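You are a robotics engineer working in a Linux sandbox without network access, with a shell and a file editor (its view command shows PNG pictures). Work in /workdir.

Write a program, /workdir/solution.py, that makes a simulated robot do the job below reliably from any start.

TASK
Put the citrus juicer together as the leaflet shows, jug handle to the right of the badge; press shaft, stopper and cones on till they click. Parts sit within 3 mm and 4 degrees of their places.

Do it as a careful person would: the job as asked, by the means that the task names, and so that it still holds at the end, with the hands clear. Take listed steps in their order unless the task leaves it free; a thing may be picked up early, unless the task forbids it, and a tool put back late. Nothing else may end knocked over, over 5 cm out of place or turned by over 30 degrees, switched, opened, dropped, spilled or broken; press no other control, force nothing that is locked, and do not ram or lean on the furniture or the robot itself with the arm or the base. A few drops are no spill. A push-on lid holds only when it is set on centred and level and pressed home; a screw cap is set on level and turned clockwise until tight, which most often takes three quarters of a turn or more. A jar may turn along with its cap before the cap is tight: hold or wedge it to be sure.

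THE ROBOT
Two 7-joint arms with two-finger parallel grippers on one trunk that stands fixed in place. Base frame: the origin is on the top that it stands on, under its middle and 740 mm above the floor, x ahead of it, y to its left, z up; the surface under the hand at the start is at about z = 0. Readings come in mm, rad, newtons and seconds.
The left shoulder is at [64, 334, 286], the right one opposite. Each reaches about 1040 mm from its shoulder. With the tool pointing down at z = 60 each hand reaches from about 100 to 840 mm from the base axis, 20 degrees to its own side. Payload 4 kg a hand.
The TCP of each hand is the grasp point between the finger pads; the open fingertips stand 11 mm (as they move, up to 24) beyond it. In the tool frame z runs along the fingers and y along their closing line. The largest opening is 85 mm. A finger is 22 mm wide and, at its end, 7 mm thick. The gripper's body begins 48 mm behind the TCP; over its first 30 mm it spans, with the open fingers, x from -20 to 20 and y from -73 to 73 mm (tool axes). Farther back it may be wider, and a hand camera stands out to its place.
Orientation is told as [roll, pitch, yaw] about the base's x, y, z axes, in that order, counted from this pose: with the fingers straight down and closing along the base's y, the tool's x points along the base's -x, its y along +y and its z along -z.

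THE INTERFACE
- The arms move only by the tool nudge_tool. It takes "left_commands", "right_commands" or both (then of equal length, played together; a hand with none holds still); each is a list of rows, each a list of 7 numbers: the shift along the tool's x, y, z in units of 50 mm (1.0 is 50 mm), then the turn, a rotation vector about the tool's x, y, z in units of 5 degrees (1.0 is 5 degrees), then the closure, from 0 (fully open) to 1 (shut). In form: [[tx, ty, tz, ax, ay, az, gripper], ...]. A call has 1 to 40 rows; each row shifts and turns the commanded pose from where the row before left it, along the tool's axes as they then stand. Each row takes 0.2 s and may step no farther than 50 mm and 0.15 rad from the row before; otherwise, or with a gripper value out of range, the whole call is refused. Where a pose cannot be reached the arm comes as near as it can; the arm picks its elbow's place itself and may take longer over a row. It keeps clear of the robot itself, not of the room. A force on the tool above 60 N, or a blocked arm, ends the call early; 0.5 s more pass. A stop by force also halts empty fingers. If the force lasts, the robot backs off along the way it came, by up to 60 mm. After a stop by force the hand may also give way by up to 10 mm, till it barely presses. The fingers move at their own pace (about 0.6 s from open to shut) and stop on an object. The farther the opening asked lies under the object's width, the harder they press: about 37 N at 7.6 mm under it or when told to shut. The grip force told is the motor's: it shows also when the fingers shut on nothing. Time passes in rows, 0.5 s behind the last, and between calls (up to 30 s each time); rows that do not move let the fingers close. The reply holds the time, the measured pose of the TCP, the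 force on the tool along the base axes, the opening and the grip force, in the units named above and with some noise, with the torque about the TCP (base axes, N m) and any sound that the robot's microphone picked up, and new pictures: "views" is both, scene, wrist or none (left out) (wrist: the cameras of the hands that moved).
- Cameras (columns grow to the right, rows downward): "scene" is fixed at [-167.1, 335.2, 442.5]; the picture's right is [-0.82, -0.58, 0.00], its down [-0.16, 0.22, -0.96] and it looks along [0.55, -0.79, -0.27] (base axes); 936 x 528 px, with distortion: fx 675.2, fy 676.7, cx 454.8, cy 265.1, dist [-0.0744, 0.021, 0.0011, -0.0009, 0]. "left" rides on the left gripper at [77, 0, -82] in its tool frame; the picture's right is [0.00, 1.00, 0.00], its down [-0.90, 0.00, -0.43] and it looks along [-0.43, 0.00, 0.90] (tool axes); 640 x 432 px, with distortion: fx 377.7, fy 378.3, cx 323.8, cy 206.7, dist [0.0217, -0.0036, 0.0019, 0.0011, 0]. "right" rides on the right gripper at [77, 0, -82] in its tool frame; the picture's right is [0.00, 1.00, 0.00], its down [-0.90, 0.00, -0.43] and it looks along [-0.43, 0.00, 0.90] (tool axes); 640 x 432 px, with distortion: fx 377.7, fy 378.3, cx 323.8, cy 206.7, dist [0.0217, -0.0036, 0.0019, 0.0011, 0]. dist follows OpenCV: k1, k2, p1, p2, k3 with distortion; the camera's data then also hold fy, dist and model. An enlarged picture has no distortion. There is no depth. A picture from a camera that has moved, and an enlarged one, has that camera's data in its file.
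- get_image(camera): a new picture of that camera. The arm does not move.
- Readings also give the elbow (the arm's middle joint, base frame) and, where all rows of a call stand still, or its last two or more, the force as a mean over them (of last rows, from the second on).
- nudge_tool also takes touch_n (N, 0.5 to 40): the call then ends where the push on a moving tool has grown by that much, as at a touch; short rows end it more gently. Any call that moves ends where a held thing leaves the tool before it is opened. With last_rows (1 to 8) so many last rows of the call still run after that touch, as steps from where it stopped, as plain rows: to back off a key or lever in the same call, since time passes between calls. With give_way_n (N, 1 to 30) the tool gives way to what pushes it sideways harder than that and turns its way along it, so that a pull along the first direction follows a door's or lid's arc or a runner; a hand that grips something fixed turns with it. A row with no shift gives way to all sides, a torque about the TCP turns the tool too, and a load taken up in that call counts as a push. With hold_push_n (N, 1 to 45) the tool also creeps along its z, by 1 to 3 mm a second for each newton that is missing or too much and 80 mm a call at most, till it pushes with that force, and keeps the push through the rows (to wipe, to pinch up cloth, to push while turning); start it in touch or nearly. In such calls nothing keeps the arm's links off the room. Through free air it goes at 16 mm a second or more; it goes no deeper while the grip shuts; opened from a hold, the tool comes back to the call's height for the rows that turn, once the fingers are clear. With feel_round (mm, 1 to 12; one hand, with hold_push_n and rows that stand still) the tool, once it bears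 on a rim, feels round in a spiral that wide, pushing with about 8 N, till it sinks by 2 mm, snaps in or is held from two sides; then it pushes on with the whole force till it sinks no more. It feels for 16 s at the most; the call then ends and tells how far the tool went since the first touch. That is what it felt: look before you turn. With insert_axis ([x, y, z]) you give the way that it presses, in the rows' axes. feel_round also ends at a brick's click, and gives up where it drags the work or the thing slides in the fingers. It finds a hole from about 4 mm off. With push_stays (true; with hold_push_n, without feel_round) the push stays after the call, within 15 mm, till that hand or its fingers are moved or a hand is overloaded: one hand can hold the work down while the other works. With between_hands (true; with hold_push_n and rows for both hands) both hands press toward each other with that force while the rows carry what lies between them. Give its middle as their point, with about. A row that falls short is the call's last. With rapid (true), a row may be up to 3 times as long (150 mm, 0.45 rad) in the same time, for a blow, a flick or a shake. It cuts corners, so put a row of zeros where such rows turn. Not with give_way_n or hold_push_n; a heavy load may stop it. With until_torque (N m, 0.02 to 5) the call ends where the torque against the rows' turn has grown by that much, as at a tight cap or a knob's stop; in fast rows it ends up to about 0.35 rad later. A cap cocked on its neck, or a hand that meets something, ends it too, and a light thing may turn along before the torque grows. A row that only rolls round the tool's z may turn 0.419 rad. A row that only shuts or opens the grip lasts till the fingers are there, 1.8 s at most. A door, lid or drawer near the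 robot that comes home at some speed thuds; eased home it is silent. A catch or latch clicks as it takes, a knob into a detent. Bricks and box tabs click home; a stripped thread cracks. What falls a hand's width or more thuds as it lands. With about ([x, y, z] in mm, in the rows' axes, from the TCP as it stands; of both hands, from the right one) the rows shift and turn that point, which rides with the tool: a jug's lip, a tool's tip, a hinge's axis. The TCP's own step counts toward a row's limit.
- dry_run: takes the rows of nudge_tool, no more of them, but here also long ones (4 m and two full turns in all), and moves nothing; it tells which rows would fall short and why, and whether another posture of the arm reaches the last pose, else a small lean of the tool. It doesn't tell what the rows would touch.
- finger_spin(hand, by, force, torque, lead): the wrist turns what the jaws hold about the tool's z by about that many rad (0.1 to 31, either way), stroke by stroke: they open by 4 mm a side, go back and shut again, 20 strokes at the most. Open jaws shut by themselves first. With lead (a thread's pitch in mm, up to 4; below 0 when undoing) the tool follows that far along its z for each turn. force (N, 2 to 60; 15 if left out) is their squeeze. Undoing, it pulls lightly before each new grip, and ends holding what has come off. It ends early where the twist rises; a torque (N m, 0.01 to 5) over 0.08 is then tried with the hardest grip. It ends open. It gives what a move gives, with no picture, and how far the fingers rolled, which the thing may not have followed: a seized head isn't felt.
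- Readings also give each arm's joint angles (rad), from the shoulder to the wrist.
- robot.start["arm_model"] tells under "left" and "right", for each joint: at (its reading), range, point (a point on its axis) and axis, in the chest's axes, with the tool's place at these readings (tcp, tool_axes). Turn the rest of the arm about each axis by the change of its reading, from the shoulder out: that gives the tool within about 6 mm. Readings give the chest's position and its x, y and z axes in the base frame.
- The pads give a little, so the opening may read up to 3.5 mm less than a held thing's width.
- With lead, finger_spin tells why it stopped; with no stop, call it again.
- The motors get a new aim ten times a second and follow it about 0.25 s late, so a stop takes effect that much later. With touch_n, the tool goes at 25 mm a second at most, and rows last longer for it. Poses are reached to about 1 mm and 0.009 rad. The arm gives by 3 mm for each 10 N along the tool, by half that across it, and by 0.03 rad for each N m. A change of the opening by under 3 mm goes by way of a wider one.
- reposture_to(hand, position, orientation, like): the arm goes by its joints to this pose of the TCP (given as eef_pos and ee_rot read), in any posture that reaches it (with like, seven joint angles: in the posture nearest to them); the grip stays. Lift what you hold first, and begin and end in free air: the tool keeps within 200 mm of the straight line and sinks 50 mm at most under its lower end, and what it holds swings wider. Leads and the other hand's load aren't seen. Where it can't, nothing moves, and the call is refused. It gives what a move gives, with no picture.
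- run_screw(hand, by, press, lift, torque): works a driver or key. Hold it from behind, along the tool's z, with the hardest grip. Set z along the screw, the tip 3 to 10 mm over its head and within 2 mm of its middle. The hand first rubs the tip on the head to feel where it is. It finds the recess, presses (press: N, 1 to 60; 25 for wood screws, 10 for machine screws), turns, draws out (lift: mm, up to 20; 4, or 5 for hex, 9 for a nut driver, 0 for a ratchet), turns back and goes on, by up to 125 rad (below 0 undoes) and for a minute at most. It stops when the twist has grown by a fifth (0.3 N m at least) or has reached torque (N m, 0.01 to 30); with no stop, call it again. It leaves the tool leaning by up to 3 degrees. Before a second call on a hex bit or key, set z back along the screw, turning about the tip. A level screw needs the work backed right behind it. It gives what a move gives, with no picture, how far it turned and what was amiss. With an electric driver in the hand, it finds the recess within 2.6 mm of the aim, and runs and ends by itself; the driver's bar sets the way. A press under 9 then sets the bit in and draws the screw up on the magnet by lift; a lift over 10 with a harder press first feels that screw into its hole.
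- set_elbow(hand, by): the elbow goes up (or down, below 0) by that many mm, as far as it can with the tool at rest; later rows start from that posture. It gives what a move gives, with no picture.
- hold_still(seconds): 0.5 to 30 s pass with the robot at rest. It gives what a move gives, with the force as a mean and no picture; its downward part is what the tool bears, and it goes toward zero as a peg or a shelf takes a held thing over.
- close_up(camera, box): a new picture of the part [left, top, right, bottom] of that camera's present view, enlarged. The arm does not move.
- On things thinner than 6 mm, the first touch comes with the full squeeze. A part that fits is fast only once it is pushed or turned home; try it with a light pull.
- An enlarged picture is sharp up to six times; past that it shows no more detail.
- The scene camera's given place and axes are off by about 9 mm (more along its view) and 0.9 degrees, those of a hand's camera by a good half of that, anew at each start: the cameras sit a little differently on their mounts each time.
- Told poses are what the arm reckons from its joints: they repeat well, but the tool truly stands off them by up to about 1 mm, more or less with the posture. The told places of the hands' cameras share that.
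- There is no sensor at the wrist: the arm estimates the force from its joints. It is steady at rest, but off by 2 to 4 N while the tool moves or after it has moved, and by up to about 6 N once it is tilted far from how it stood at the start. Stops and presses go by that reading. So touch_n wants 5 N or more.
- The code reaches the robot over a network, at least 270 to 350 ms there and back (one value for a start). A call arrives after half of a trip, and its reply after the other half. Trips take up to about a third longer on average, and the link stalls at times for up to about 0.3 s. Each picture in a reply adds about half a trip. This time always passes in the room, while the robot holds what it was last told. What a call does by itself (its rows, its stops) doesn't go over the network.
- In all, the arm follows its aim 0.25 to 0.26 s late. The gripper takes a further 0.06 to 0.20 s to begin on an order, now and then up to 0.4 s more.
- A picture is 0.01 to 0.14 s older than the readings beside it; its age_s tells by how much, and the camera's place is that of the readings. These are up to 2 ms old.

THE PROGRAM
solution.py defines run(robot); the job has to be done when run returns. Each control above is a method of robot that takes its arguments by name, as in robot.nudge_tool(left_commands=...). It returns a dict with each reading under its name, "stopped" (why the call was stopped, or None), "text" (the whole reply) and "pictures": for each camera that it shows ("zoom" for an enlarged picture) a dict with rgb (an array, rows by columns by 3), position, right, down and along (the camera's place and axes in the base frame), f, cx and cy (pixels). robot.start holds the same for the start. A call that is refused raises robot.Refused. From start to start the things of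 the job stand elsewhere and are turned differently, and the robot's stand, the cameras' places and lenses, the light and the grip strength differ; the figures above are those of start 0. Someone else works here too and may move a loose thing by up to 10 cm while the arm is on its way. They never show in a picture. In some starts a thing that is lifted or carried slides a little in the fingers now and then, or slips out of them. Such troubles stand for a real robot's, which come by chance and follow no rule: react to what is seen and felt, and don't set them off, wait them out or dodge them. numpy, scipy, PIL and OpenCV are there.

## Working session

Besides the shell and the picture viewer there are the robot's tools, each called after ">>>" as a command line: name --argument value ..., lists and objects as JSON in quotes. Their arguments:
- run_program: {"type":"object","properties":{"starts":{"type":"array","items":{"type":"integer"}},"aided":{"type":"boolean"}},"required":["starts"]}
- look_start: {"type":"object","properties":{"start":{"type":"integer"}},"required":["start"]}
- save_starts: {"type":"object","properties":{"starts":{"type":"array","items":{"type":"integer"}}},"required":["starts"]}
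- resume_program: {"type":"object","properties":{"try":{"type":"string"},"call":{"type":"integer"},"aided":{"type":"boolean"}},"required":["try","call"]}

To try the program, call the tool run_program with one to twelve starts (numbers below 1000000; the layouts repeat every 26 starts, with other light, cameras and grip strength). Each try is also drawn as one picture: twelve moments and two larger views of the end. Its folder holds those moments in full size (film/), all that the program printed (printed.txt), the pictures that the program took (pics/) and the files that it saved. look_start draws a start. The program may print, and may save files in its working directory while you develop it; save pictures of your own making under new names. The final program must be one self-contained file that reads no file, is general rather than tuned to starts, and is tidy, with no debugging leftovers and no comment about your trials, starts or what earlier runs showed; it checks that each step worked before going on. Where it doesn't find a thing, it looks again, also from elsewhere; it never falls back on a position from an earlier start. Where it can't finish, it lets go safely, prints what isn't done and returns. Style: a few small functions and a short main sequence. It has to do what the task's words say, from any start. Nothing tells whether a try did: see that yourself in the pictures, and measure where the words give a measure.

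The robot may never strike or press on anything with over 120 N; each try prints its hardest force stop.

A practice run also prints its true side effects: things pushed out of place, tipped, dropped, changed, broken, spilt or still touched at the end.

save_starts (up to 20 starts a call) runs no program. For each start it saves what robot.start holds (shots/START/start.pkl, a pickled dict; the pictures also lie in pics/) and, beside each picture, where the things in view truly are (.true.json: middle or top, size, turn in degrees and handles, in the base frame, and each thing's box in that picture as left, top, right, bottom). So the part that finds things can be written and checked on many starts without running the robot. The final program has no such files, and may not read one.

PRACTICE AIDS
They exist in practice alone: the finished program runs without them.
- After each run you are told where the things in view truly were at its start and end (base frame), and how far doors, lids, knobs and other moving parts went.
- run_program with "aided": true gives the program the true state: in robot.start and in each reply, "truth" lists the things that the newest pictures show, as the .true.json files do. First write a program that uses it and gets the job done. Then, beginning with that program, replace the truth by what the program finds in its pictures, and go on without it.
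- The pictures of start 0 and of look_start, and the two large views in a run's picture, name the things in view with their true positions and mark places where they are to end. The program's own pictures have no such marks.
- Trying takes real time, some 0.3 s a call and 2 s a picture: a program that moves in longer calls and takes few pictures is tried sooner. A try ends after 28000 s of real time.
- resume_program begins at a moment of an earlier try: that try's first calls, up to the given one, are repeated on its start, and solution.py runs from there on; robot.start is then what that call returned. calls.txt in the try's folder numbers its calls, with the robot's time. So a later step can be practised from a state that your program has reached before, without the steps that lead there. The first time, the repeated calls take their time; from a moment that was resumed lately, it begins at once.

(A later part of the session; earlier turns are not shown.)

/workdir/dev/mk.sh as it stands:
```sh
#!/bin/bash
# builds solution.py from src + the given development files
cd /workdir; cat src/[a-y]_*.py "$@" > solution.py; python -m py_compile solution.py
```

```bash
cd /workdir && cat src/f_find.py
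```

```text
# ---------------------------------------------------------------- finding things

TABLE = grid(np.arange(-150, 800, 6), span(1300, 6))
NEARBY = grid(span(12, 0.75), span(12, 0.75))
SIDEWAYS = (2, 2, 0, 0, 0, 0)


def sweep(arm, reach):
    """Pictures all round, from high above the hand's starting place."""
    poses = [arm.aloft(arm.bearing(arm.home), yaw, reach) for yaw in range(36, 360, 72)]
    for pose in poses[::-1] if arm.posture(poses[0])[6] * arm.joints[6] < 0 else poses:
        arm.travel(pose)
        yield arm.look()


def candidates(views, part, rests, spots):
    """Where among the spots the views may show the part in one of these poses: (score, part, pose), the best first."""
    wood, seen = share_of(views, "wood", spots + (0, 0, 8))
    return sorted(((score, part, pose) for rest in rests
                   for pose, score in search(views, part.shape.core, rest, spots[seen - wood > 0.5])), key=lambda find: -find[0])


def is_vacant(part, pose, places):
    return all(gap_between(part.shape.core.drums(pose), other.shape.drums(place)) > -10
               for other, place in places.items() if other is not part)


def take_stock(bench, views, parts, spots):
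    """Notes where among the spots the views show these parts standing. The clearest finds claim their places first."""
    finds = [find for part in parts for find in candidates(views, part, [turn(z=yaw_of(bench.places.get(part, shift())))], spots)]
    taken = {part: pose for part, pose in bench.places.items() if part not in parts}
    for score, part, pose in sorted(finds, key=lambda find: -find[0]):
        if score > 0.42 and part not in taken and is_vacant(part, pose, taken):
            turned, shown = facing(views, part, pose) if part.period else (pose, 0)
            taken[part] = bench.places[part] = turned if shown > 0.15 else pose
    return all(part in taken for part in parts)


def rests(part, tilts):
    """The part upright, and tipped over to all sides."""
    return [shift()] + [turn(z=yaw) @ part.shape.lying(tilt) for tilt in tilts for yaw in range(0, 360, 15 if tilt < 180 else 360)]


def settle(view, part, place, shifts, others=()):
    """Fits a part that rests on the table."""
    if not is_fallen(place):
        return track(view, part.shape, place, shifts, SIDEWAYS, others)
    return track(view, part.shape, place, shifts, (2, 2, 0, 0, 2 * (part is SHAFT), 3), others, span(9, 1.5 if part is SHAFT else 4.5))


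def examine(bench, part, guess):
    """Looks closely how the part rests near the guessed pose. Gives its pose, and how well the picture agrees."""
    middle = shift(*moved(guess, part.shape.middle))
    view = bench.look_at(middle[:3, 3], 240)
    finds = candidates([view], part, rests(part, part.falls), spots_near(bench, middle, 25))
    view = bench.arm.zoom(part.shape, guess, 25)
    return max((settle(view, part, pose, NEARBY / 3) for _, _, pose in finds[:26]), key=lambda found: found[1], default=(guess, 0))


def find_dropped(bench, views, part, spots):
    """Notes where among the spots, and how, a part lies that may have tipped over."""
    guesses = [pose for score, _, pose in candidates(views, part, rests(part, part.falls[:1]), spots)
               if score > 0.15 and is_vacant(part, pose, bench.places)]
    for _ in range(3):
        if guesses:
            pose, agreement = examine(bench, part, guesses[0])
            if agreement > 0.45:
                bench.places[part] = pose
                return True
            guesses = [guess for guess in guesses if apart(part, guess, guesses[0]) > 30]
    return False


def spots_near(bench, pose, reach):
    return bench.open_spots(TABLE[norm(TABLE[:, :2] - pose[:2, 3], axis=1) < reach])


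def kit_spots(bench, reach=KIT_REACH):
    leftward = moved(inv(bench.leaflet), TABLE)[:, 1]
    return bench.open_spots(TABLE[(leftward > bench.right) & (leftward < reach)])


def hunt(bench, part):
    """Looks for a part round its last place, then from spot after spot over the kit. Tells whether it found it."""
    last, views = bench.places.get(part), []
    rounds = [] if last is None else [(last[:3, 3] * (1, 1, 0), spots_near(bench, last, 200))]
    rounds += [(point, kit_spots(bench)) for point in moved(bench.leaflet, grid((-280, -120), (0, 280, -280)))]
    rounds += [(moved(bench.leaflet, (-200, KIT_REACH, 0)), kit_spots(bench, KIT_REACH + 110))]
    for point, spots in rounds:
        views.append(bench.look_at(point, 460))
        if find_dropped(bench, views[-1:], part, spots) if part.falls and part in bench.touched else take_stock(bench, views, [part], spots):
            return True
    return False


def apart(part, pose, other):
    return norm(moved(pose, part.shape.middle) - moved(other, part.shape.middle))


def measure(bench, part, play=9, least=0.2):
    """Refines the part's place with an enlarged picture, and gives that picture."""
    place, arm = bench.places[part], bench.arm
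    view, load = arm.zoom(part.shape, place, 12), [(arm.load.shape, arm.pose @ arm.hold)] if arm.load else []
    pose, agreement = settle(view, part, place, NEARBY, load)
    if agreement < least or apart(part, place, pose) > play:
        raise Setback(f"the {part.name} is not where it was")
    bench.places[part] = swivel(view, part.shape, pose) if part in (JUG, WIPER) else pose
    return view


def calibration_poses(bench, arm, part):
    """Poses from which the camera sees the part from all sides, near and far."""
    top = shift(*bench.places[part][:2, 3], part.shape.top) @ turn(z=arm.bearing(bench.places[part]))
    poses = [top @ turn(z=yaw) @ DOWN @ shift(x, y, -z) for yaw, x, y, z in (
        (40, 0, 0, 50), (80, 0, 70, 170), (140, 0, -25, 50), (180, -60, -50, 170), (220, 0, 25, 50), (280, 0, -70, 170), (320, 0, 0, 50))]
    return [pose for pose in poses if bench.ranked([(0, arm, [pose])], 120)]


def calibrate(bench, arm):
    """Works out how the camera sits on the hand."""
    choices = {part: calibration_poses(bench, arm, part) for part in bench.places}
    part = max(choices, key=lambda part: len(choices[part]) + part.shape.core.radius / 30 - (part is COVER))
    shape, place, views = part.shape.core, shift(*bench.places[part][:2, 3]), []
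    for pose in choices[part]:
        bench.go(arm, pose)
        views.append(arm.zoom(shape, place, 15))
    for shifts in grid(span(27, 1.5), span(27, 1.5), span(18, 3)), IN_PLACE:
        place = fit_mount(arm, shape, [(view, track(view, shape, place, shifts, (3, 3, 5, 0.5, 0.5, 0))[0]) for view in views])
    if len(views) < 4 or min(match_edges(view, shape, place, 0.8)[3] for view in views) < 0.55:
        arm.mount = MOUNT
        take_stock(bench, [bench.look_at(place[:3, 3], 460)], [part], spots_near(bench, place, 150))
        raise Setback("the camera's pictures do not agree")


def find_badge(bench):
    """Measures how the juicer is turned, from the side of its badge; the more looks fail, the poorer a view will do."""
    juicer, corners = bench.juicer, badge()[0, [0, -1]]
    for look, angle in enumerate((0, 0, 0, 70, 0, -70, 0, 180, 0, 0)):
        place = bench.places[juicer] @ turn(z=angle)
        view = bench.look_at(moved(place, (0, -50, 35)), 200 + juicer.shape.top, side=-place[:3, 1])
        turned, shown = facing([view], juicer, bench.places[juicer])
        squareness = (unit(moved(inv(turned), view.eye) - corners) * unit(corners * (1, 1, 0.4))).sum(1)
        if shown > 0.15:
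            bench.places[juicer] = turned
        if shown > 0.3 and squareness.mean() > 0.2 or look > 1 and shown > 0.15 and squareness.max() > 0.3 - 0.03 * look:
            view = bench.arm.zoom(juicer.shape, turned, 20)
            found, agreement = settle(view, juicer, turned, 2 * NEARBY)
            if agreement > 0.3:
                bench.places[juicer] = shift(*turned[:3, 3]) @ turn(z=yaw_of(swivel(view, BASE.shape, found)))
                return
    raise Setback("the badge is nowhere to be seen")


def find_juicer(bench):
    hunt(bench, bench.juicer)
    find_badge(bench)
    bench.look_at(moved(bench.places[bench.juicer], (0, 0, bench.juicer.shape.top)), 200, bench.calibrated)
    measure(bench, bench.juicer, play=13)


def survey(bench):
    """Finds the juicer's base, the leaflet, the walls and the parts."""
    views = []
    for reach in (320, 430):
        views += [view for arm in bench.arms for view in sweep(arm, reach)]
        if take_stock(bench, views, [bench.juicer], TABLE):
            leaflet, score = find_leaflet(views, bench.places[bench.juicer])
            if score > 0.76:
                break
    else:
        raise Setback("the juicer's base or its leaflet is nowhere to be seen")
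    bench.note_table(views, leaflet)
    take_stock(bench, views, STEPS, kit_spots(bench))
    for arm in bench.arms:
        bench.choose_home(arm)
    bench.arm, first = sorted(bench.arms, key=lambda arm: sum(
        (10 if part is bench.juicer else 1) for part, place in bench.places.items() if 230 < arm.distance(place) < 690))
    persist(bench, calibrate, first)
    for part, place in list(bench.places.items()):
        take_stock(bench, views, [part], spots_near(bench, place, 25))
    persist(bench, find_juicer)
    for part in STEPS:
        if part not in bench.places:
            persist(bench, hunt, part)
```

```bash
cd /workdir && cat src/g_job.py
```

```text
# ---------------------------------------------------------------- handling the parts

HOVER = 18              # how far over the juicer a part is lined up
FINGER_CORNER = 17      # how high the middle of a leaning finger's end has to stay over the table
SAG = 0.6               # how far the foot of a part that is held by its rim swings toward the fingers
ATTEMPTS = 6


def grasps(part, place, arm, tilts):
    """Ways to take the part, as (tilt, pose of the tool in the part's frame)."""
    outward = arm.bearing(place) - heading(place[:, 0])
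    for tilt, yaw in product(tilts, outward + np.arange(0, 360, 10)):
        if part is not WIPER or abs(wrapped(yaw, 180)) < 39:
            height = part.tips + 11 * np.abs(turn(y=tilt)[2, :3]).sum()
            yield tilt, turn(z=yaw) @ shift(0, part.rim, height) @ DOWN @ turn(y=tilt) @ shift(z=11 - fingertips(part.width))


def righting_grasps(part, place):
    """Ways to take a part that has tipped over, as (cost, pose of the tool in the part's frame).
    At best the hand leans halfway toward the side that is to come up."""
    inverted, top = lean_of(place) > 150, part.shape.top
    waists = [top - FINGER_CORNER] if inverted else (42, 66, 90) if part is SHAFT else [max(FINGER_CORNER, 0.4 * top)]
    for waist, spin, lean, yaw in product(waists, range(0, 360, 30 if inverted else 360), range(36, 130, 6), (0, 180)):
        lift = max(FINGER_CORNER - moved(part.shape.lying(90) if inverted else place, (0, 0, waist))[2], 0)
        yield abs(lean - 48) if lean < 70 else 45, (turn(z=spin) @ shift(-lift, 0, waist) @ turn(y=-lean - 90 * inverted)
                                                   @ turn(z=yaw) @ DOWN @ shift(z=11 - fingertips(part.width)))


def is_from_above(grasp):
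    return lean_of(grasp) > 110


def approach(part, tool):
    """The poses from which the hand looks at the part, hovers over it and grips it."""
    depth = part.shape.top - part.tips
    return [tool @ shift(z=-depth - back) for back in (130, 15, -depth)]


def fingers_clear(shape, tool, width):
    """Whether the fingers keep off the shape while they hold something this wide and let it go."""
    across = width / 2 + np.arange(0, 15, 1.5)
    points = grid(span(13, 2), np.r_[-across, across], np.arange(1.5, -50, -3))
    points[points[:, 2] < -33, 0] *= 1.6
    return not any(solid.holds(moved(tool @ shift(z=fingertips(width)), points)).any() for solid in shape.solids)


def seat_for(bench, part, arm, hold):
    """The pose on the juicer, in its frame, to which the arm best brings the part when it holds it like this; or None."""
    juicer = bench.places[bench.juicer]
    seats = [shift(*part.seat) @ turn(z=yaw) for yaw in np.arange(0, 360, part.period or 15)]
    options = [(0, arm, [shift(z=rise) @ juicer @ seat @ inv(hold) for rise in (part.entry + HOVER, 0)], seat) for seat in seats]
    return next((seat for *_, seat in bench.ranked(options, 85, [bench.juicer, part])
                 if fingers_clear(bench.juicer.shape, seat @ inv(hold), part.width)), None)


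def free_places(bench, part, arms):
    """Open places on the table that one of these arms reaches with ease, the nearest first."""
    places = [shift(*spot) for spot in moved(bench.leaflet, grid(np.arange(bench.front + 120, 0, 30), span(360, 30)))]
    things, footprint = bench.things([part]), np.array([[0, 0, 30, part.shape.radius, 30, 0]])
    places = [place for place in places if any(290 < arm.distance(place) < 640 for arm in arms)
              and gap_between(footprint + np.r_[place[:3, 3], 0, 0, 0], things) > 35]
    return sorted(places, key=lambda place: norm((place - bench.places.get(part, bench.arm.pose))[:2, 3]))


def set_down_poses(bench, part, arm, hold, arms):
    """Where the arm can put the part, held like this, on the table for one of these arms: upright if the hold allows."""
    grasp = inv(hold)
    rest = shift() if is_from_above(grasp) else part.shape.lying(part.falls[0]) @ turn(z=-heading(grasp[:, 2]))
    for place in free_places(bench, part, arms):
        poses = [place @ turn(z=arm.bearing(place) + yaw - heading((rest @ grasp)[:, 1])) @ rest for yaw in range(0, 360, 30)]
        options = [(60 * unit(place[:3, 3] - arm.shoulder) @ pose[:3, 2], arm,
                    approach(part, pose @ grasp) + [shift(z=40) @ pose @ grasp], pose) for pose in poses]
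        yield from (pose for *_, pose in bench.ranked(options, part.width + 12, [part])[:1])


def pickups(bench, part, place, tilts):
    """The (arm, grasp) by which the part can well be taken from the place, the best first."""
    options = [(1.5 * abs(tilt), arm, approach(part, place @ grasp), grasp) for arm in bench.arms
               for tilt, grasp in (righting_grasps(part, place) if is_fallen(place) else grasps(part, place, arm, tilts))]
    ways = bench.ranked(options, part.width + 12, [part], least=-4)
    return [(arm, grasp) for cost, arm, _, grasp in ways if cost < ways[0][0] + 60]


def direct_way(bench, part, ways):
    """The first (arm, grasp) that takes the part straight onto the juicer, or None."""
    return next(((arm, grasp) for arm, grasp in ways if seat_for(bench, part, arm, inv(grasp)) is not None), None)


def plan(bench, part):
    """The arm and the grasp for the part; and a place on the table, if it has to be taken anew from there."""
    ways = pickups(bench, part, bench.places[part], span(part.lean, 12))
    if not is_fallen(bench.places[part]) and (way := direct_way(bench, part, ways)):
        return *way, None
    fitters = [arm for arm in bench.arms
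               if any(seat_for(bench, part, arm, inv(grasp)) is not None for _, grasp in grasps(part, shift(), arm, [0]))]
    for arm, grasp in ways:
        for stopover in islice(set_down_poses(bench, part, arm, inv(grasp), fitters), 0, 60, 4):
            onward = pickups(bench, part, stopover, [0])
            if any(is_from_above(way[1]) for way in onward) if is_fallen(stopover) else direct_way(bench, part, onward):
                return arm, grasp, stopover
    raise Setback(f"the {part.name} is out of reach")


def is_held(arm, part):
    return arm.closure == 1 and max(part.width - 5, 1) < arm.opening < part.width + 3


def pick(bench, part, arm, grasp):
    bench.go(arm, approach(part, bench.places[part] @ grasp)[0])
    bench.touched.add(part)
    measure(bench, part, play=13, least=0.35)
    arm.grip(part.width + 12)
    arm.slide(approach(part, bench.places[part] @ grasp)[1], step=5, touch_n=10)
    measure(bench, part, play=3.5)
    if not arm.slide(bench.places[part] @ grasp, step=3, touch_n=8):
        raise Setback(f"the fingers do not get round the {part.name}")
    arm.grip(0)
    if not is_held(arm, part):
        raise Setback(f"the fingers missed the {part.name}")
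    view = measure(bench, part)
    arm.load, arm.hold = part, shift(y=SAG * bool(part.rim)) @ inv(view.tool) @ bench.places[part]
    arm.sighted = sight_load(arm, view)
    arm.slide(arm.raised(arm.aim, arm.aim[2, 3] + 40), step=10)


def sight_load(arm, view, slide=0):
    """The pose of the held part in the tool frame, as far as one picture tells it. It may have slid down this far."""
    shape, pose, shifts = arm.load.shape.core, view.tool @ arm.hold, grid([0], [0], np.arange(-slide, 0.1, 0.5))
    pose = shift(*shifts[(edge_match(view, shape, pose, shifts) + 0.01 * shifts[:, 2]).argmax()]) @ pose
    return inv(view.tool) @ fit(view, shape, pose, view.tool @ shift(z=15), (2, 1, 2, 3, 3, 3))[0]


def check_hold(arm):
    """Allows for how the part has sunk in the fingers. Tells whether it is still upright and in line."""
    part = arm.load
    if not is_held(arm, part):
        raise Setback(f"the {part.name} has slipped out")
    change = change_between(arm.sighted, sight_load(arm, arm.zoom(part.shape, arm.pose @ arm.hold, 14), 14))
    slide = shift(z=change[2] * (abs(change[2]) > 1.5))
    arm.hold, arm.sighted = arm.hold @ slide, arm.sighted @ slide
    return norm(change[:2]) < 1.5 and norm(change[3:5]) * min(part.shape.core.radius, 60) < 160


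def release(bench, arm):
    part = arm.load
    arm.grip(part.width + 12)
    arm.load = None
    if part not in bench.fitted:
        bench.places[part] = arm.pose @ arm.hold
    arm.slide(approach(part, arm.aim)[1], step=10)
    arm.grip(85)


def set_down(bench, arm, place):
    tool = place @ inv(arm.hold)
    bench.go(arm, shift(z=25) @ tool)
    check_hold(arm)
    arm.lower(shift(z=-8) @ tool)
    part = arm.load
    release(bench, arm)
    bench.places[part] = place


def sight_seat(bench, part, arm, grasp):
    """Measures the part's seat with the empty hand, from the very pose in which the hand will bring the part."""
    seat = seat_for(bench, part, arm, inv(grasp))
    bench.go(arm, shift(z=part.entry + HOVER) @ bench.places[bench.juicer] @ seat @ grasp)
    measure(bench, bench.juicer, play=4)
    juicer = bench.places[bench.juicer]
    view, below = arm.zoom(part.shape.core, juicer @ seat, 20), juicer @ shift(*part.onto.seat)
    found = swivel(view, JUG.shape, below) if part is STOPPER else below
    found = fit(view, part.onto.shape, found, below, SIDEWAYS, [(bench.juicer.shape, juicer)] * (part is not STOPPER))[0]
    return found @ inv(below) @ juicer @ seat


def feel_in(arm, place):
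    """Lowers the held part to the place; where it catches on a rim, tries a little to each side. Tells whether it got in."""
    for radius, angle in [(0, 0), *product([0.9], range(0, 360, 60)), *product([1.8], range(30, 360, 60))]:
        tool = shift(*moved(turn(z=angle), (radius, 0, 0))) @ place @ inv(arm.hold)
        arm.slide(shift(z=arm.aim[2, 3] - tool[2, 3]) @ tool)
        arm.lower(tool)
        in_line = check_hold(arm)
        if is_near(arm.pose @ arm.hold, shift(z=-2) @ place, 4, 1.5):
            return True
        if not in_line:
            break
        arm.slide(shift(z=4) @ arm.aim)
    return False


def insert(bench, arm, seat):
    """Lowers the held part onto its seat. One that clicks is let go just short of it, so that it centres itself."""
    part = arm.load
    bench.go(arm, shift(z=part.entry + HOVER) @ seat @ inv(arm.hold))
    if not check_hold(arm):
        raise Setback(f"the {part.name} has slid askew in the fingers")
    if part.clicks:
        measure(bench, bench.juicer, play=4)
    arm.slide(shift(z=part.entry + 5) @ seat @ inv(arm.hold), step=1, touch_n=7)
    if not feel_in(arm, shift(z=part.short) @ seat) or not (part.clicks or arm.lower(shift(z=-9) @ arm.aim)):
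        raise Setback(f"the {part.name} does not go home")
    release(bench, arm)


def press(bench, part):
    """Dabs on top of the part with the shut fingers, a little deeper each time, till it clicks.
    Fingers that bear on it for longer or harder than that drag the shaft out of its catch."""
    top = shift(*part.seat) @ shift(z=part.shape.top + fingertips(0))
    tools = [bench.places[bench.juicer] @ tool for tool in (top @ turn(z=yaw) @ DOWN for yaw in range(0, 360, 15))
             if fingers_clear(bench.juicer.shape, shift(z=3) @ tool, 0)]
    options = [(0, arm, [shift(z=15) @ tool, tool]) for arm in bench.calibrated for tool in tools]
    for _, arm, (above, on) in bench.ranked(options, 0, [bench.juicer])[:1]:
        arm.grip(0)
        bench.go(arm, above)
        measure(bench, bench.juicer, play=4)
        arm.slide(shift(z=3.5) @ on, step=3)
        snaps, force = arm.snaps, arm.force[2]
        for depth in np.arange(-1.8, 5, 0.2):
            hard = not arm.slide(shift(z=-depth) @ on) or arm.force[2] > force + 10
            arm.slide(shift(z=3.5) @ on)
            if hard or arm.snaps > snaps:
                break
        arm.slide(above, step=5)
        arm.grip(85)


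def open_catches(bench):
    return sum(part.clicks for part in bench.fitted) - sum(arm.snaps - arm.pops for arm in bench.arms)


def press_home(bench):
    """Presses until a click has been heard for each catch, also for one that has sprung open again."""
    for part in 2 * [bench.fitted[-1], SHAFT, STOPPER]:
        if part.clicks and part in bench.fitted and open_catches(bench) > bench.lost_catches:
            press(bench, part)
    if SMALL_CONE in bench.fitted:
        bench.lost_catches = open_catches(bench)
    elif open_catches(bench) > 0:
        raise Setback("a catch does not click")


def inspect(bench, part):
    """Looks at the juicer. Gives the angle by which the part is turned on its seat, or None if it does not sit there."""
    place, seat = bench.places[bench.juicer], bench.seat(part)
    whole, others = bench.juicer.shape.topped(part.shape, shift(*part.seat)), [(bench.juicer.shape.core, place)]
    view = bench.look_at(moved(place, (*part.seat[:2], whole.top)), 200, bench.calibrated)
    found = facing([view], part, seat)[0] if part.period and part not in bench.fitted else seat
    view = bench.arm.zoom(whole, place, 10)
    found = swivel(view, part.shape, found) if part.period else seat
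    found, agreement = fit(view, part.shape, found, seat, (2, 2, 1.5, 0.7, 0.7, 0), others)
    if agreement > 0.52 and (np.abs(found - seat)[:3, 3] < (3, 3, 5)).all() and lean_of(found) < 3.5:
        return wrapped(yaw_of(found) - yaw_of(seat), part.period or 360)


def seize(bench, part):
    """Grips the part on the juicer."""
    place = bench.seat(part)
    options = [(0, arm, approach(part, place @ grasp), grasp) for arm in bench.calibrated for _, grasp in grasps(part, place, arm, [0])
               if fingers_clear(bench.juicer.shape, shift(*part.seat) @ grasp, part.width + 1)]
    for _, arm, (_, above, around), grasp in bench.ranked(options, 85, [bench.juicer, part])[:1]:
        bench.go(arm, shift(z=min(part.entry, 50)) @ above)
        arm.grip(part.width + 14)
        arm.lower(around)
        arm.grip(part.width - 7)
        if arm.opening > part.width - 5:
            arm.grip(0)
        if is_held(arm, part):
            arm.load, arm.hold, arm.sighted = part, inv(grasp), inv(grasp)
            return arm
    raise Setback(f"the fingers do not find the {part.name} on the juicer")


def true_up(bench, part):
    """Turns the part on its seat until it points the right way."""
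    for leeway in (1.3, 1.3, 2.5, 2.5) if part is JUG else (3, 3, 3):
        angle, seat = inspect(bench, part), bench.seat(part)
        if angle is None or abs(angle) < leeway:
            return
        arm = seize(bench, part)
        arm.slide(seat @ turn(z=-angle) @ inv(seat) @ arm.aim)
        release(bench, arm)
    raise Setback(f"the {part.name} does not turn to its place")


def secure(bench, part):
    """Makes sure that all catches are closed, and that the part is turned as it should be; so the jug after its stopper."""
    press_home(bench)
    if part.period or part is STOPPER:
        true_up(bench, JUG if part is STOPPER else part)
        press_home(bench)


def bring(bench, part):
    """Takes the part onto the juicer, or to a stopover on the table if it has to be taken anew from there."""
    arm, grasp, stopover = plan(bench, part)
    if arm not in bench.calibrated:
        calibrate(bench, arm)
    if stopover is None:
        seat = sight_seat(bench, part, arm, grasp)
        pick(bench, part, arm, grasp)
        insert(bench, arm, seat)
    else:
        pick(bench, part, arm, grasp)
        set_down(bench, arm, stopover)


def add_part(bench, part):
    """Does what the part's whereabouts call for, until it is in its place."""
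    for _ in range(8):
        on_table = part in bench.places and moved(bench.places[part], part.shape.hull)[:, 2].min() < 3
        if part in bench.fitted:
            return secure(bench, part)
        if not on_table and inspect(bench, part) is not None:
            bench.note_fitted(part)
        elif on_table and part not in bench.touched or hunt(bench, part):
            bring(bench, part)
        elif part in bench.places and norm((bench.places[part] - bench.seat(part))[:2, 3]) < 15:
            seize(bench, part)
            free_hand(bench)
        else:
            raise Setback(f"the {part.name} is nowhere to be seen")
    raise Setback(f"the {part.name} does not stay in its place")


def free_hand(bench):
    """Stands what the hand holds on the table, and backs off."""
    arm, part = bench.arm, bench.arm.load
    if part and is_held(arm, part):
        if norm((arm.pose @ arm.hold - bench.seat(part))[:2, 3]) < 20:
            arm.slide(shift(z=part.seat[2] + part.entry + HOVER - (arm.pose @ arm.hold)[2, 3]) @ arm.aim, step=3, touch_n=10)
        for place in set_down_poses(bench, part, arm, arm.hold, [arm]):
            return set_down(bench, arm, place)
        raise Setback(f"there is no place for the {part.name}")
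    if part:
        return release(bench, arm)
    arm.grip(min(arm.opening + 12, 85))
    if arm.posture(arm.aim @ shift(z=-40)) is not None:
        arm.slide(arm.aim @ shift(z=-40))
    arm.grip(85)


def persist(bench, step, *things):
    """Tries the step; after a setback anew, with an empty hand and a new look at the juicer."""
    for attempt in range(ATTEMPTS):
        try:
            if attempt:
                free_hand(bench)
                if bench.calibrated and step is not find_juicer:
                    find_juicer(bench)
            return step(bench, *things)
        except Setback as why:
            print("Setback:", why)
    raise Setback("too many setbacks")


def withdraw(bench):
    """Takes the hands clear, empty."""
    try:
        free_hand(bench)
        bench.go(bench.arm, bench.arm.home)
    except Setback as why:
        print("The hand could not be taken clear:", why)


def run(robot):
    bench, to_do = Bench(robot), list(STEPS)
    try:
        survey(bench)
        for part in STEPS:
            persist(bench, add_part, part)
            to_do.remove(part)
    except Setback as why:
        print(f"Giving up: {why}. Not done:", ", ".join(part.name for part in to_do))
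    if bench.lost_catches > 0:
        print("Not done: a catch is open and does not click when pressed.")
    if bench.leaflet is not None:
        withdraw(bench)
```

```bash
cd /workdir && cat dev/dbg.py && cat dev/kin.py && cat dev/g.sh && dev/mk.sh dev/dbg.py && python -c "import solution" && cp -r src /tmp/src_053
```

```text
# ---- development wrappers (not part of the final program)
import pickle, time, sys, builtins, traceback
np.set_printoptions(suppress=True,precision=1,linewidth=220)
TR={}; _LOG=[]; _ST={'n':0,'depth':0}; _F=[]
def log(*a):
    if not _F: _F.append(open('log.txt','w'))
    builtins.print(' '*_ST['depth'],*a,file=_F[0],flush=True)
def print(*a): log('PRINT',*a); builtins.print(f"#{_ST['n']}",*a)
class Spy:
    def __init__(s,r):
        s._r=r; s.start=dict(r.start); s.Refused=r.Refused; s._t(r.start)
        if 'right' not in s.start['pictures']: s.start['pictures']={c:r.get_image(camera=c)['pictures'][c] for c in('left','right')}
    def _t(s,rep):
        for t in rep.get('truth') or []:
            o=TR.get(t['name']); TR[t['name']]=t
            if o and t['name'] not in('wooden leg','thumb nut') and t['name']!=_ST.get('held') and (norm(np.subtract(o['centre'],t['centre']))>4 or abs(o['tilt']-t['tilt'])>5): log('TRUTH moved',t['name'],o['centre'],o['yaw'],'->',t['centre'],t['yaw'],t['tilt'])
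            if t['name']==_ST.get('held') and _ST.get('open'): _ST['held']=None
    def __getattr__(s,k):
        f=getattr(s._r,k)
        def g(**a):
            _ST['n']+=1
            try: rep=f(**a)
            except s.Refused as e: log('REFUSED',k,e,np.array(a.get('position',0)),np.degrees(a.get('orientation',0))); raise
            s._t(rep)
            h=a.get('hand') or ('left' if 'left_commands' in a else 'right' if 'right_commands' in a else None)
            if not h and 'heard' in rep['text']: print('PICTURE HEARD',rep['text'][-100:])
            if h and h+'_eef_pos' in rep:
                if h+'_commands' in a:
                    _ST['open']=a[h+'_commands'][-1][6]<1
                    if not _ST['open']: _ST['held']=_ST.get('part')
                opt={x:y for x,y in a.items() if x not in('left_commands','right_commands','hand','position','orientation','like')}
                extra=[l for l in rep['text'].split('\n') if not l.startswith(('time','left_','right_','chest','left joints','right joints'))]
                if 'like' in a and np.abs(np.subtract(a['like'],rep[h+'_joint angles'])).max()>.3: extra.append(f"POSTURE {np.round(a['like'],2).tolist()} {rep[h+'_joint angles']}")
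                if 'pop' in rep['text'] or 'thud' in rep['text']: print([e for e in extra if 'heard' in e],_ST.get('part'))
                log(f"#{_ST['n']} t{rep['time']:.0f} {k[:3]} {h[0]}",rep[h+'_eef_pos'],np.degrees(rep[h+'_ee_rot']),'F',rep[h+'_ft_force'],'w',rep[h+'_width'],rep[h+'_gripper_force'],opt or '',[e.replace('the force on the tool changed by as much as was asked; the commanded pose now lies on the row\'s line, as far along as the tool got','TOUCH') for e in extra] or '')
            return rep
        return g
def tr(name):
    t=TR.get(name); return t and (t['centre'],t['yaw'],t['tilt'],t.get('foot_top_z'))
def err(name,pose):
    t=TR.get(name); p=next((p for p in STEPS if p.name==name),BASE)
    if t: return f"{moved(pose,(5.7*(p is JUG),0,p.shape.top/2))-t['centre']}"+(f" y{wrapped(heading(pose[:,0])-t['yaw'],p.period):.1f}" if p.period else '')+f" t{lean_of(pose):.1f}/{t['tilt']}"
def ps(p): return f'{p[:3,3]} {turn_of(p)}'
def shape_name(sh):
    return next((p.name for p in STEPS if sh in(p.shape,p.shape.core)),'juicer base')
_vinit=View.__init__
def _v(self,picture,arm):
    _vinit(self,picture,arm); self.n=_ST['n']
    d={k:x for k,x in self.__dict__.items() if k in('tool','opening','focal','centre','size')}
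    pickle.dump(dict(d,mount=arm.mount,side=arm.side,T=dict(TR),wide='dist' in picture),open(f'v{self.n:03d}.pkl','wb'))
    cv2.imwrite(f'v{self.n:03d}.png',np.uint8(np.round(self.rgb[...,::-1])))
View.__init__=_v
def _wrap(name,show=None,owner=None):
    f=getattr(owner,name) if owner else globals().get(name)
    if f is None: return
    def g(*a,**k):
        if not show:
            log('>',name,*[x.name if isinstance(x,Part) else x.side for x in a if isinstance(x,(Part,Arm))]); _ST['depth']+=1
            if name=='add_part': _ST['part']=a[1].name
        t=time.process_time()
        try: r=f(*a,**k)
        finally:
            if not show: _ST['depth']-=1
        if show: log(name,show(r,*a,**k),'(%.1fs)'%(time.process_time()-t))
        return r
    if owner: setattr(owner,name,g)
    else: globals()[name]=g
def _fit(r,view,shape,pose,frame,spread,others=()):
    pickle.dump((view.n,shape_name(shape),len(shape.solids),pose,r[0],frame,spread,view.arm.mount),open('fits.pkl','ab'))
    return f'v{view.n} {shape_name(shape)} {r[0][:3,3]} d {ps(inv(pose)@r[0])} agr {r[1]:.2f} before {err(shape_name(shape),pose)} after {err(shape_name(shape),r[0])}'
_wrap('fit',_fit)
def _search(r,views,shape,pose,*a):
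    t=TR.get(shape_name(shape))
    return f'v{views[-1].n} {shape_name(shape)} '+' | '.join(f"{p[:2,3]} {s:.2f} err {norm(p[:2,3]-t['centre'][:2]) if t else -1:.0f}" for p,s in sorted(r,key=lambda x:-x[1])[:2])
def _stock(r,b,views,parts,spots):
    return f'v{views[-1].n} {r} '+' | '.join(f"{p.name.split()[-1]} {err(p.name,b.places[p]) if p in b.places else None}" for p in parts)+' '+str(sorted(_SC,reverse=True)[:4] if len(parts)==1 else '')+str(_SC.clear() or '')
_SC=[]; _se=search
def search(*a):
    r=_se(*a); _SC.extend((round(float(s),2),int(round(lean_of(p))),*map(int,moved(p,a[1].middle)[:2])) for p,s in r); return r
_wrap('take_stock',_stock)
_wrap('facing',lambda r,views,part,*a:f'{heading(r[0][:,0]):.1f} {r[1]:.2f} T {tr(part.name)}')
_wrap('fit_mount',lambda r,arm,shape,s:f'{arm.side} {shape_name(shape)} {len(s)} views sup {[round(match_edges(v,shape,r,.8)[3],2).item() for v,_ in s]} {(inv(MOUNT)@arm.mount)[:3,3]} {turn_of(inv(MOUNT)@arm.mount).round(2).tolist()}')
_wrap('find_leaflet',lambda r,*a:f"{ps(r[0]@shift(96.5))} {r[1]:.2f} T {tr('juicer leaflet')}")
_wrap('plan',lambda r,b,p:f"{r[0].side} tilt {180-lean_of(r[1]):.0f} r {r[0].distance(b.places[p]):.0f} stopover {None if r[2] is None else r[2][:2,3]}")
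_sl=Arm.slide
def _slide(self,*a,**k):
    r=_sl(self,*a,**k)
    if not is_near(self.pose,self.aim,1.2,.7): log('   off',(self.pose-self.aim)[:3,3],turn_of(inv(self.aim)@self.pose))
    return r
Arm.slide=_slide
def _sight(r,arm,view,*a):
    t=TR.get(arm.load.name); p=view.tool@arm.hold
    d=view.tool[:3,:3].T@(t['centre']-moved(p,(5.7*(arm.load is JUG),0,arm.load.shape.top/2)))
    y=wrapped(t['yaw']-heading(p[:,0]),arm.load.period) if arm.load.period else 0
    if norm(d)>4 or abs(t['tilt']-lean_of(p))>6 or abs(y)>5: print('SLIDE',arm.load.name,d,t['tilt'],round(y))
    pickle.dump((view.n,arm.load.name,arm.hold),open('holds.pkl','ab'))
    return f"v{view.n} true slide {d} tilt {t['tilt']} yaw {y:.1f}"
_wrap('sight_load',_sight)
_wrap('inspect',lambda r,b,p:f'{p.name} {r}')
_wrap('note_table',lambda r,b,*a:f'{b.front} {b.back} {b.right}',Bench)
_wrap('choose_home',lambda r,b,a:f'{a.side} {a.bearing(a.home):.0f}',Bench)
for _n in 'add_part hunt calibrate find_badge pick check_hold set_down insert press sight_seat press_home release free_hand seize true_up examine'.split(): _wrap(_n)
_run=run
def run(robot):
    t=time.process_time()
    try: _run(Spy(robot))
    except Exception as e: log(traceback.format_exc()); print('CRASH',repr(e))
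    log('cpu %.0f'%(time.process_time()-t))
    b=TR.get('juicer base')
    if b:
        B=shift(*b['centre'][:2])@turn(z=b['yaw']); bad=[]
        for p in STEPS:
            t=TR.get(p.name)
            if not t or p not in globals().get('ONLY',STEPS): continue
            d=moved(inv(B),t['centre'])-p.seat-(5.7*(p is JUG),0,p.shape.top/2); y=wrapped(t['yaw']-b['yaw'],p.period) if p.period else 0
            log('END',p.name,d,y,t['tilt'])
            if norm(d)>2.5 or abs(y)>2 or t['tilt']>2: bad.append(p.name.split()[-1]+f' {norm(d):.1f} {y:.0f} {t["tilt"]}')
        print('BAD' if bad else 'ALL GOOD',bad[:2])
# kinematic trial of the righting plans: kin.py part tilt count
exec(open('/workdir/dev/off.py').read())
import re,collections
part=PARTS[sys.argv[1]]; tilt=float(sys.argv[2]); rng=np.random.default_rng(1); C=collections.Counter()
def put(self,pose,*a,**k):
    j=self.posture(pose); self.aim=self.pose=pose
    if j is not None: self.joints=j
    return True
Arm.travel=Arm.slide=put
for run in sorted(glob.glob('/workdir/runs/04[78]_*'))[::int(sys.argv[3])]:
    s=int(run.split('start')[1]); L=open(run+'/log.txt').read()
    if s==35: continue
    class R: start=pickle.load(open(f'/workdir/shots/{s%26}/start.pkl','rb'))
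    b=Bench(R); T=pickle.load(open(run+'/v020.pkl','rb'))['T']; q=np.array(re.search(r'find_leaflet \[(.*?)\] \[(.*?)\]',L).expand(r'\1 \2').split(),float); l=dict(centre=q[:3],yaw=q[5]-90)
    b.leaflet=shift(*l['centre'][:2])@turn(z=l['yaw']+90)@shift(-96.5); b.front,b.back,b.right=map(int,re.search(r'note_table (\S+) (\S+) (\S+)',L).groups())
    for p in [b.juicer]+STEPS:
        if p.name in T: b.places[p]=shift(*T[p.name]['centre'][:2])@turn(z=T[p.name]['yaw'])
    for p in STEPS[:STEPS.index(part)]: b.note_fitted(p)
    for a in b.arms: b.choose_home(a); put(a,a.home)
    o=b.places[part][:2,3]
    while True:
        xy=o+rng.uniform(0,1)*(b.places[b.juicer][:2,3]-o)+rng.normal(0,40,2); P=shift(*xy)@turn(z=rng.uniform(0,360))@part.shape.lying(tilt)
        if gap_between(part.shape.drums(P),b.things([part]))>0: break
    b.places[part]=P; t=time.time(); steps=[]; gap=gap_between(part.shape.drums(P),b.things([part]))
    try:
        for k in range(6):
            arm,g,stop=plan(b,part); steps.append(round(180-lean_of(g)))
            if stop is None: break
            b.go(arm,approach(part,b.places[part]@g)[0]); put(arm,b.places[part]@g); arm.load,arm.hold,arm.opening=part,inv(g),part.width
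            put(arm,arm.raised(arm.aim,arm.aim[2,3]+40)); goal=shift(z=25)@stop@g; b.go(arm,goal); put(arm,approach(part,stop@g)[1]); arm.load=None; arm.opening=85; b.places[part]=stop
        res='ok'
    except Setback as e:
        res=str(e)[-14:]
        if 'hand' in res: res+=f' {arm.joints} {arm.posture(goal)} ends {[round(b.route_clearance(arm,[p,p])) for p in (arm.aim,goal)]} {[[round(b.route_clearance(arm,q)) for q in ([arm.aim,arm.raised(arm.aim,h)],[arm.raised(arm.aim,h),arm.raised(goal,h)],[arm.raised(goal,h),goal])] for h in (120,300)]}'
    C[res[:14]]+=1; print(s,steps,res,f'gap {gap:.0f} {time.time()-t:.0f}s',end=' | ')
print(C)
#!/bin/bash
# g.sh run from-regex count [filter-regex]
sed -n "/$2/,\$p" /workdir/runs/$1/log.txt | grep -v -e 'wooden leg' -e 'thumb nut' | grep -E "${4:-.}" | head -${3:-40} | sed 's/  */ /g; s/\[ /[/g; s/ \]/]/g; s/ t0.0\/0//g; s/ before .* after/ err/; s/stopped in row//; s/(right hand)//;s/(left hand)//' | cut -c1-${W:-190}
```

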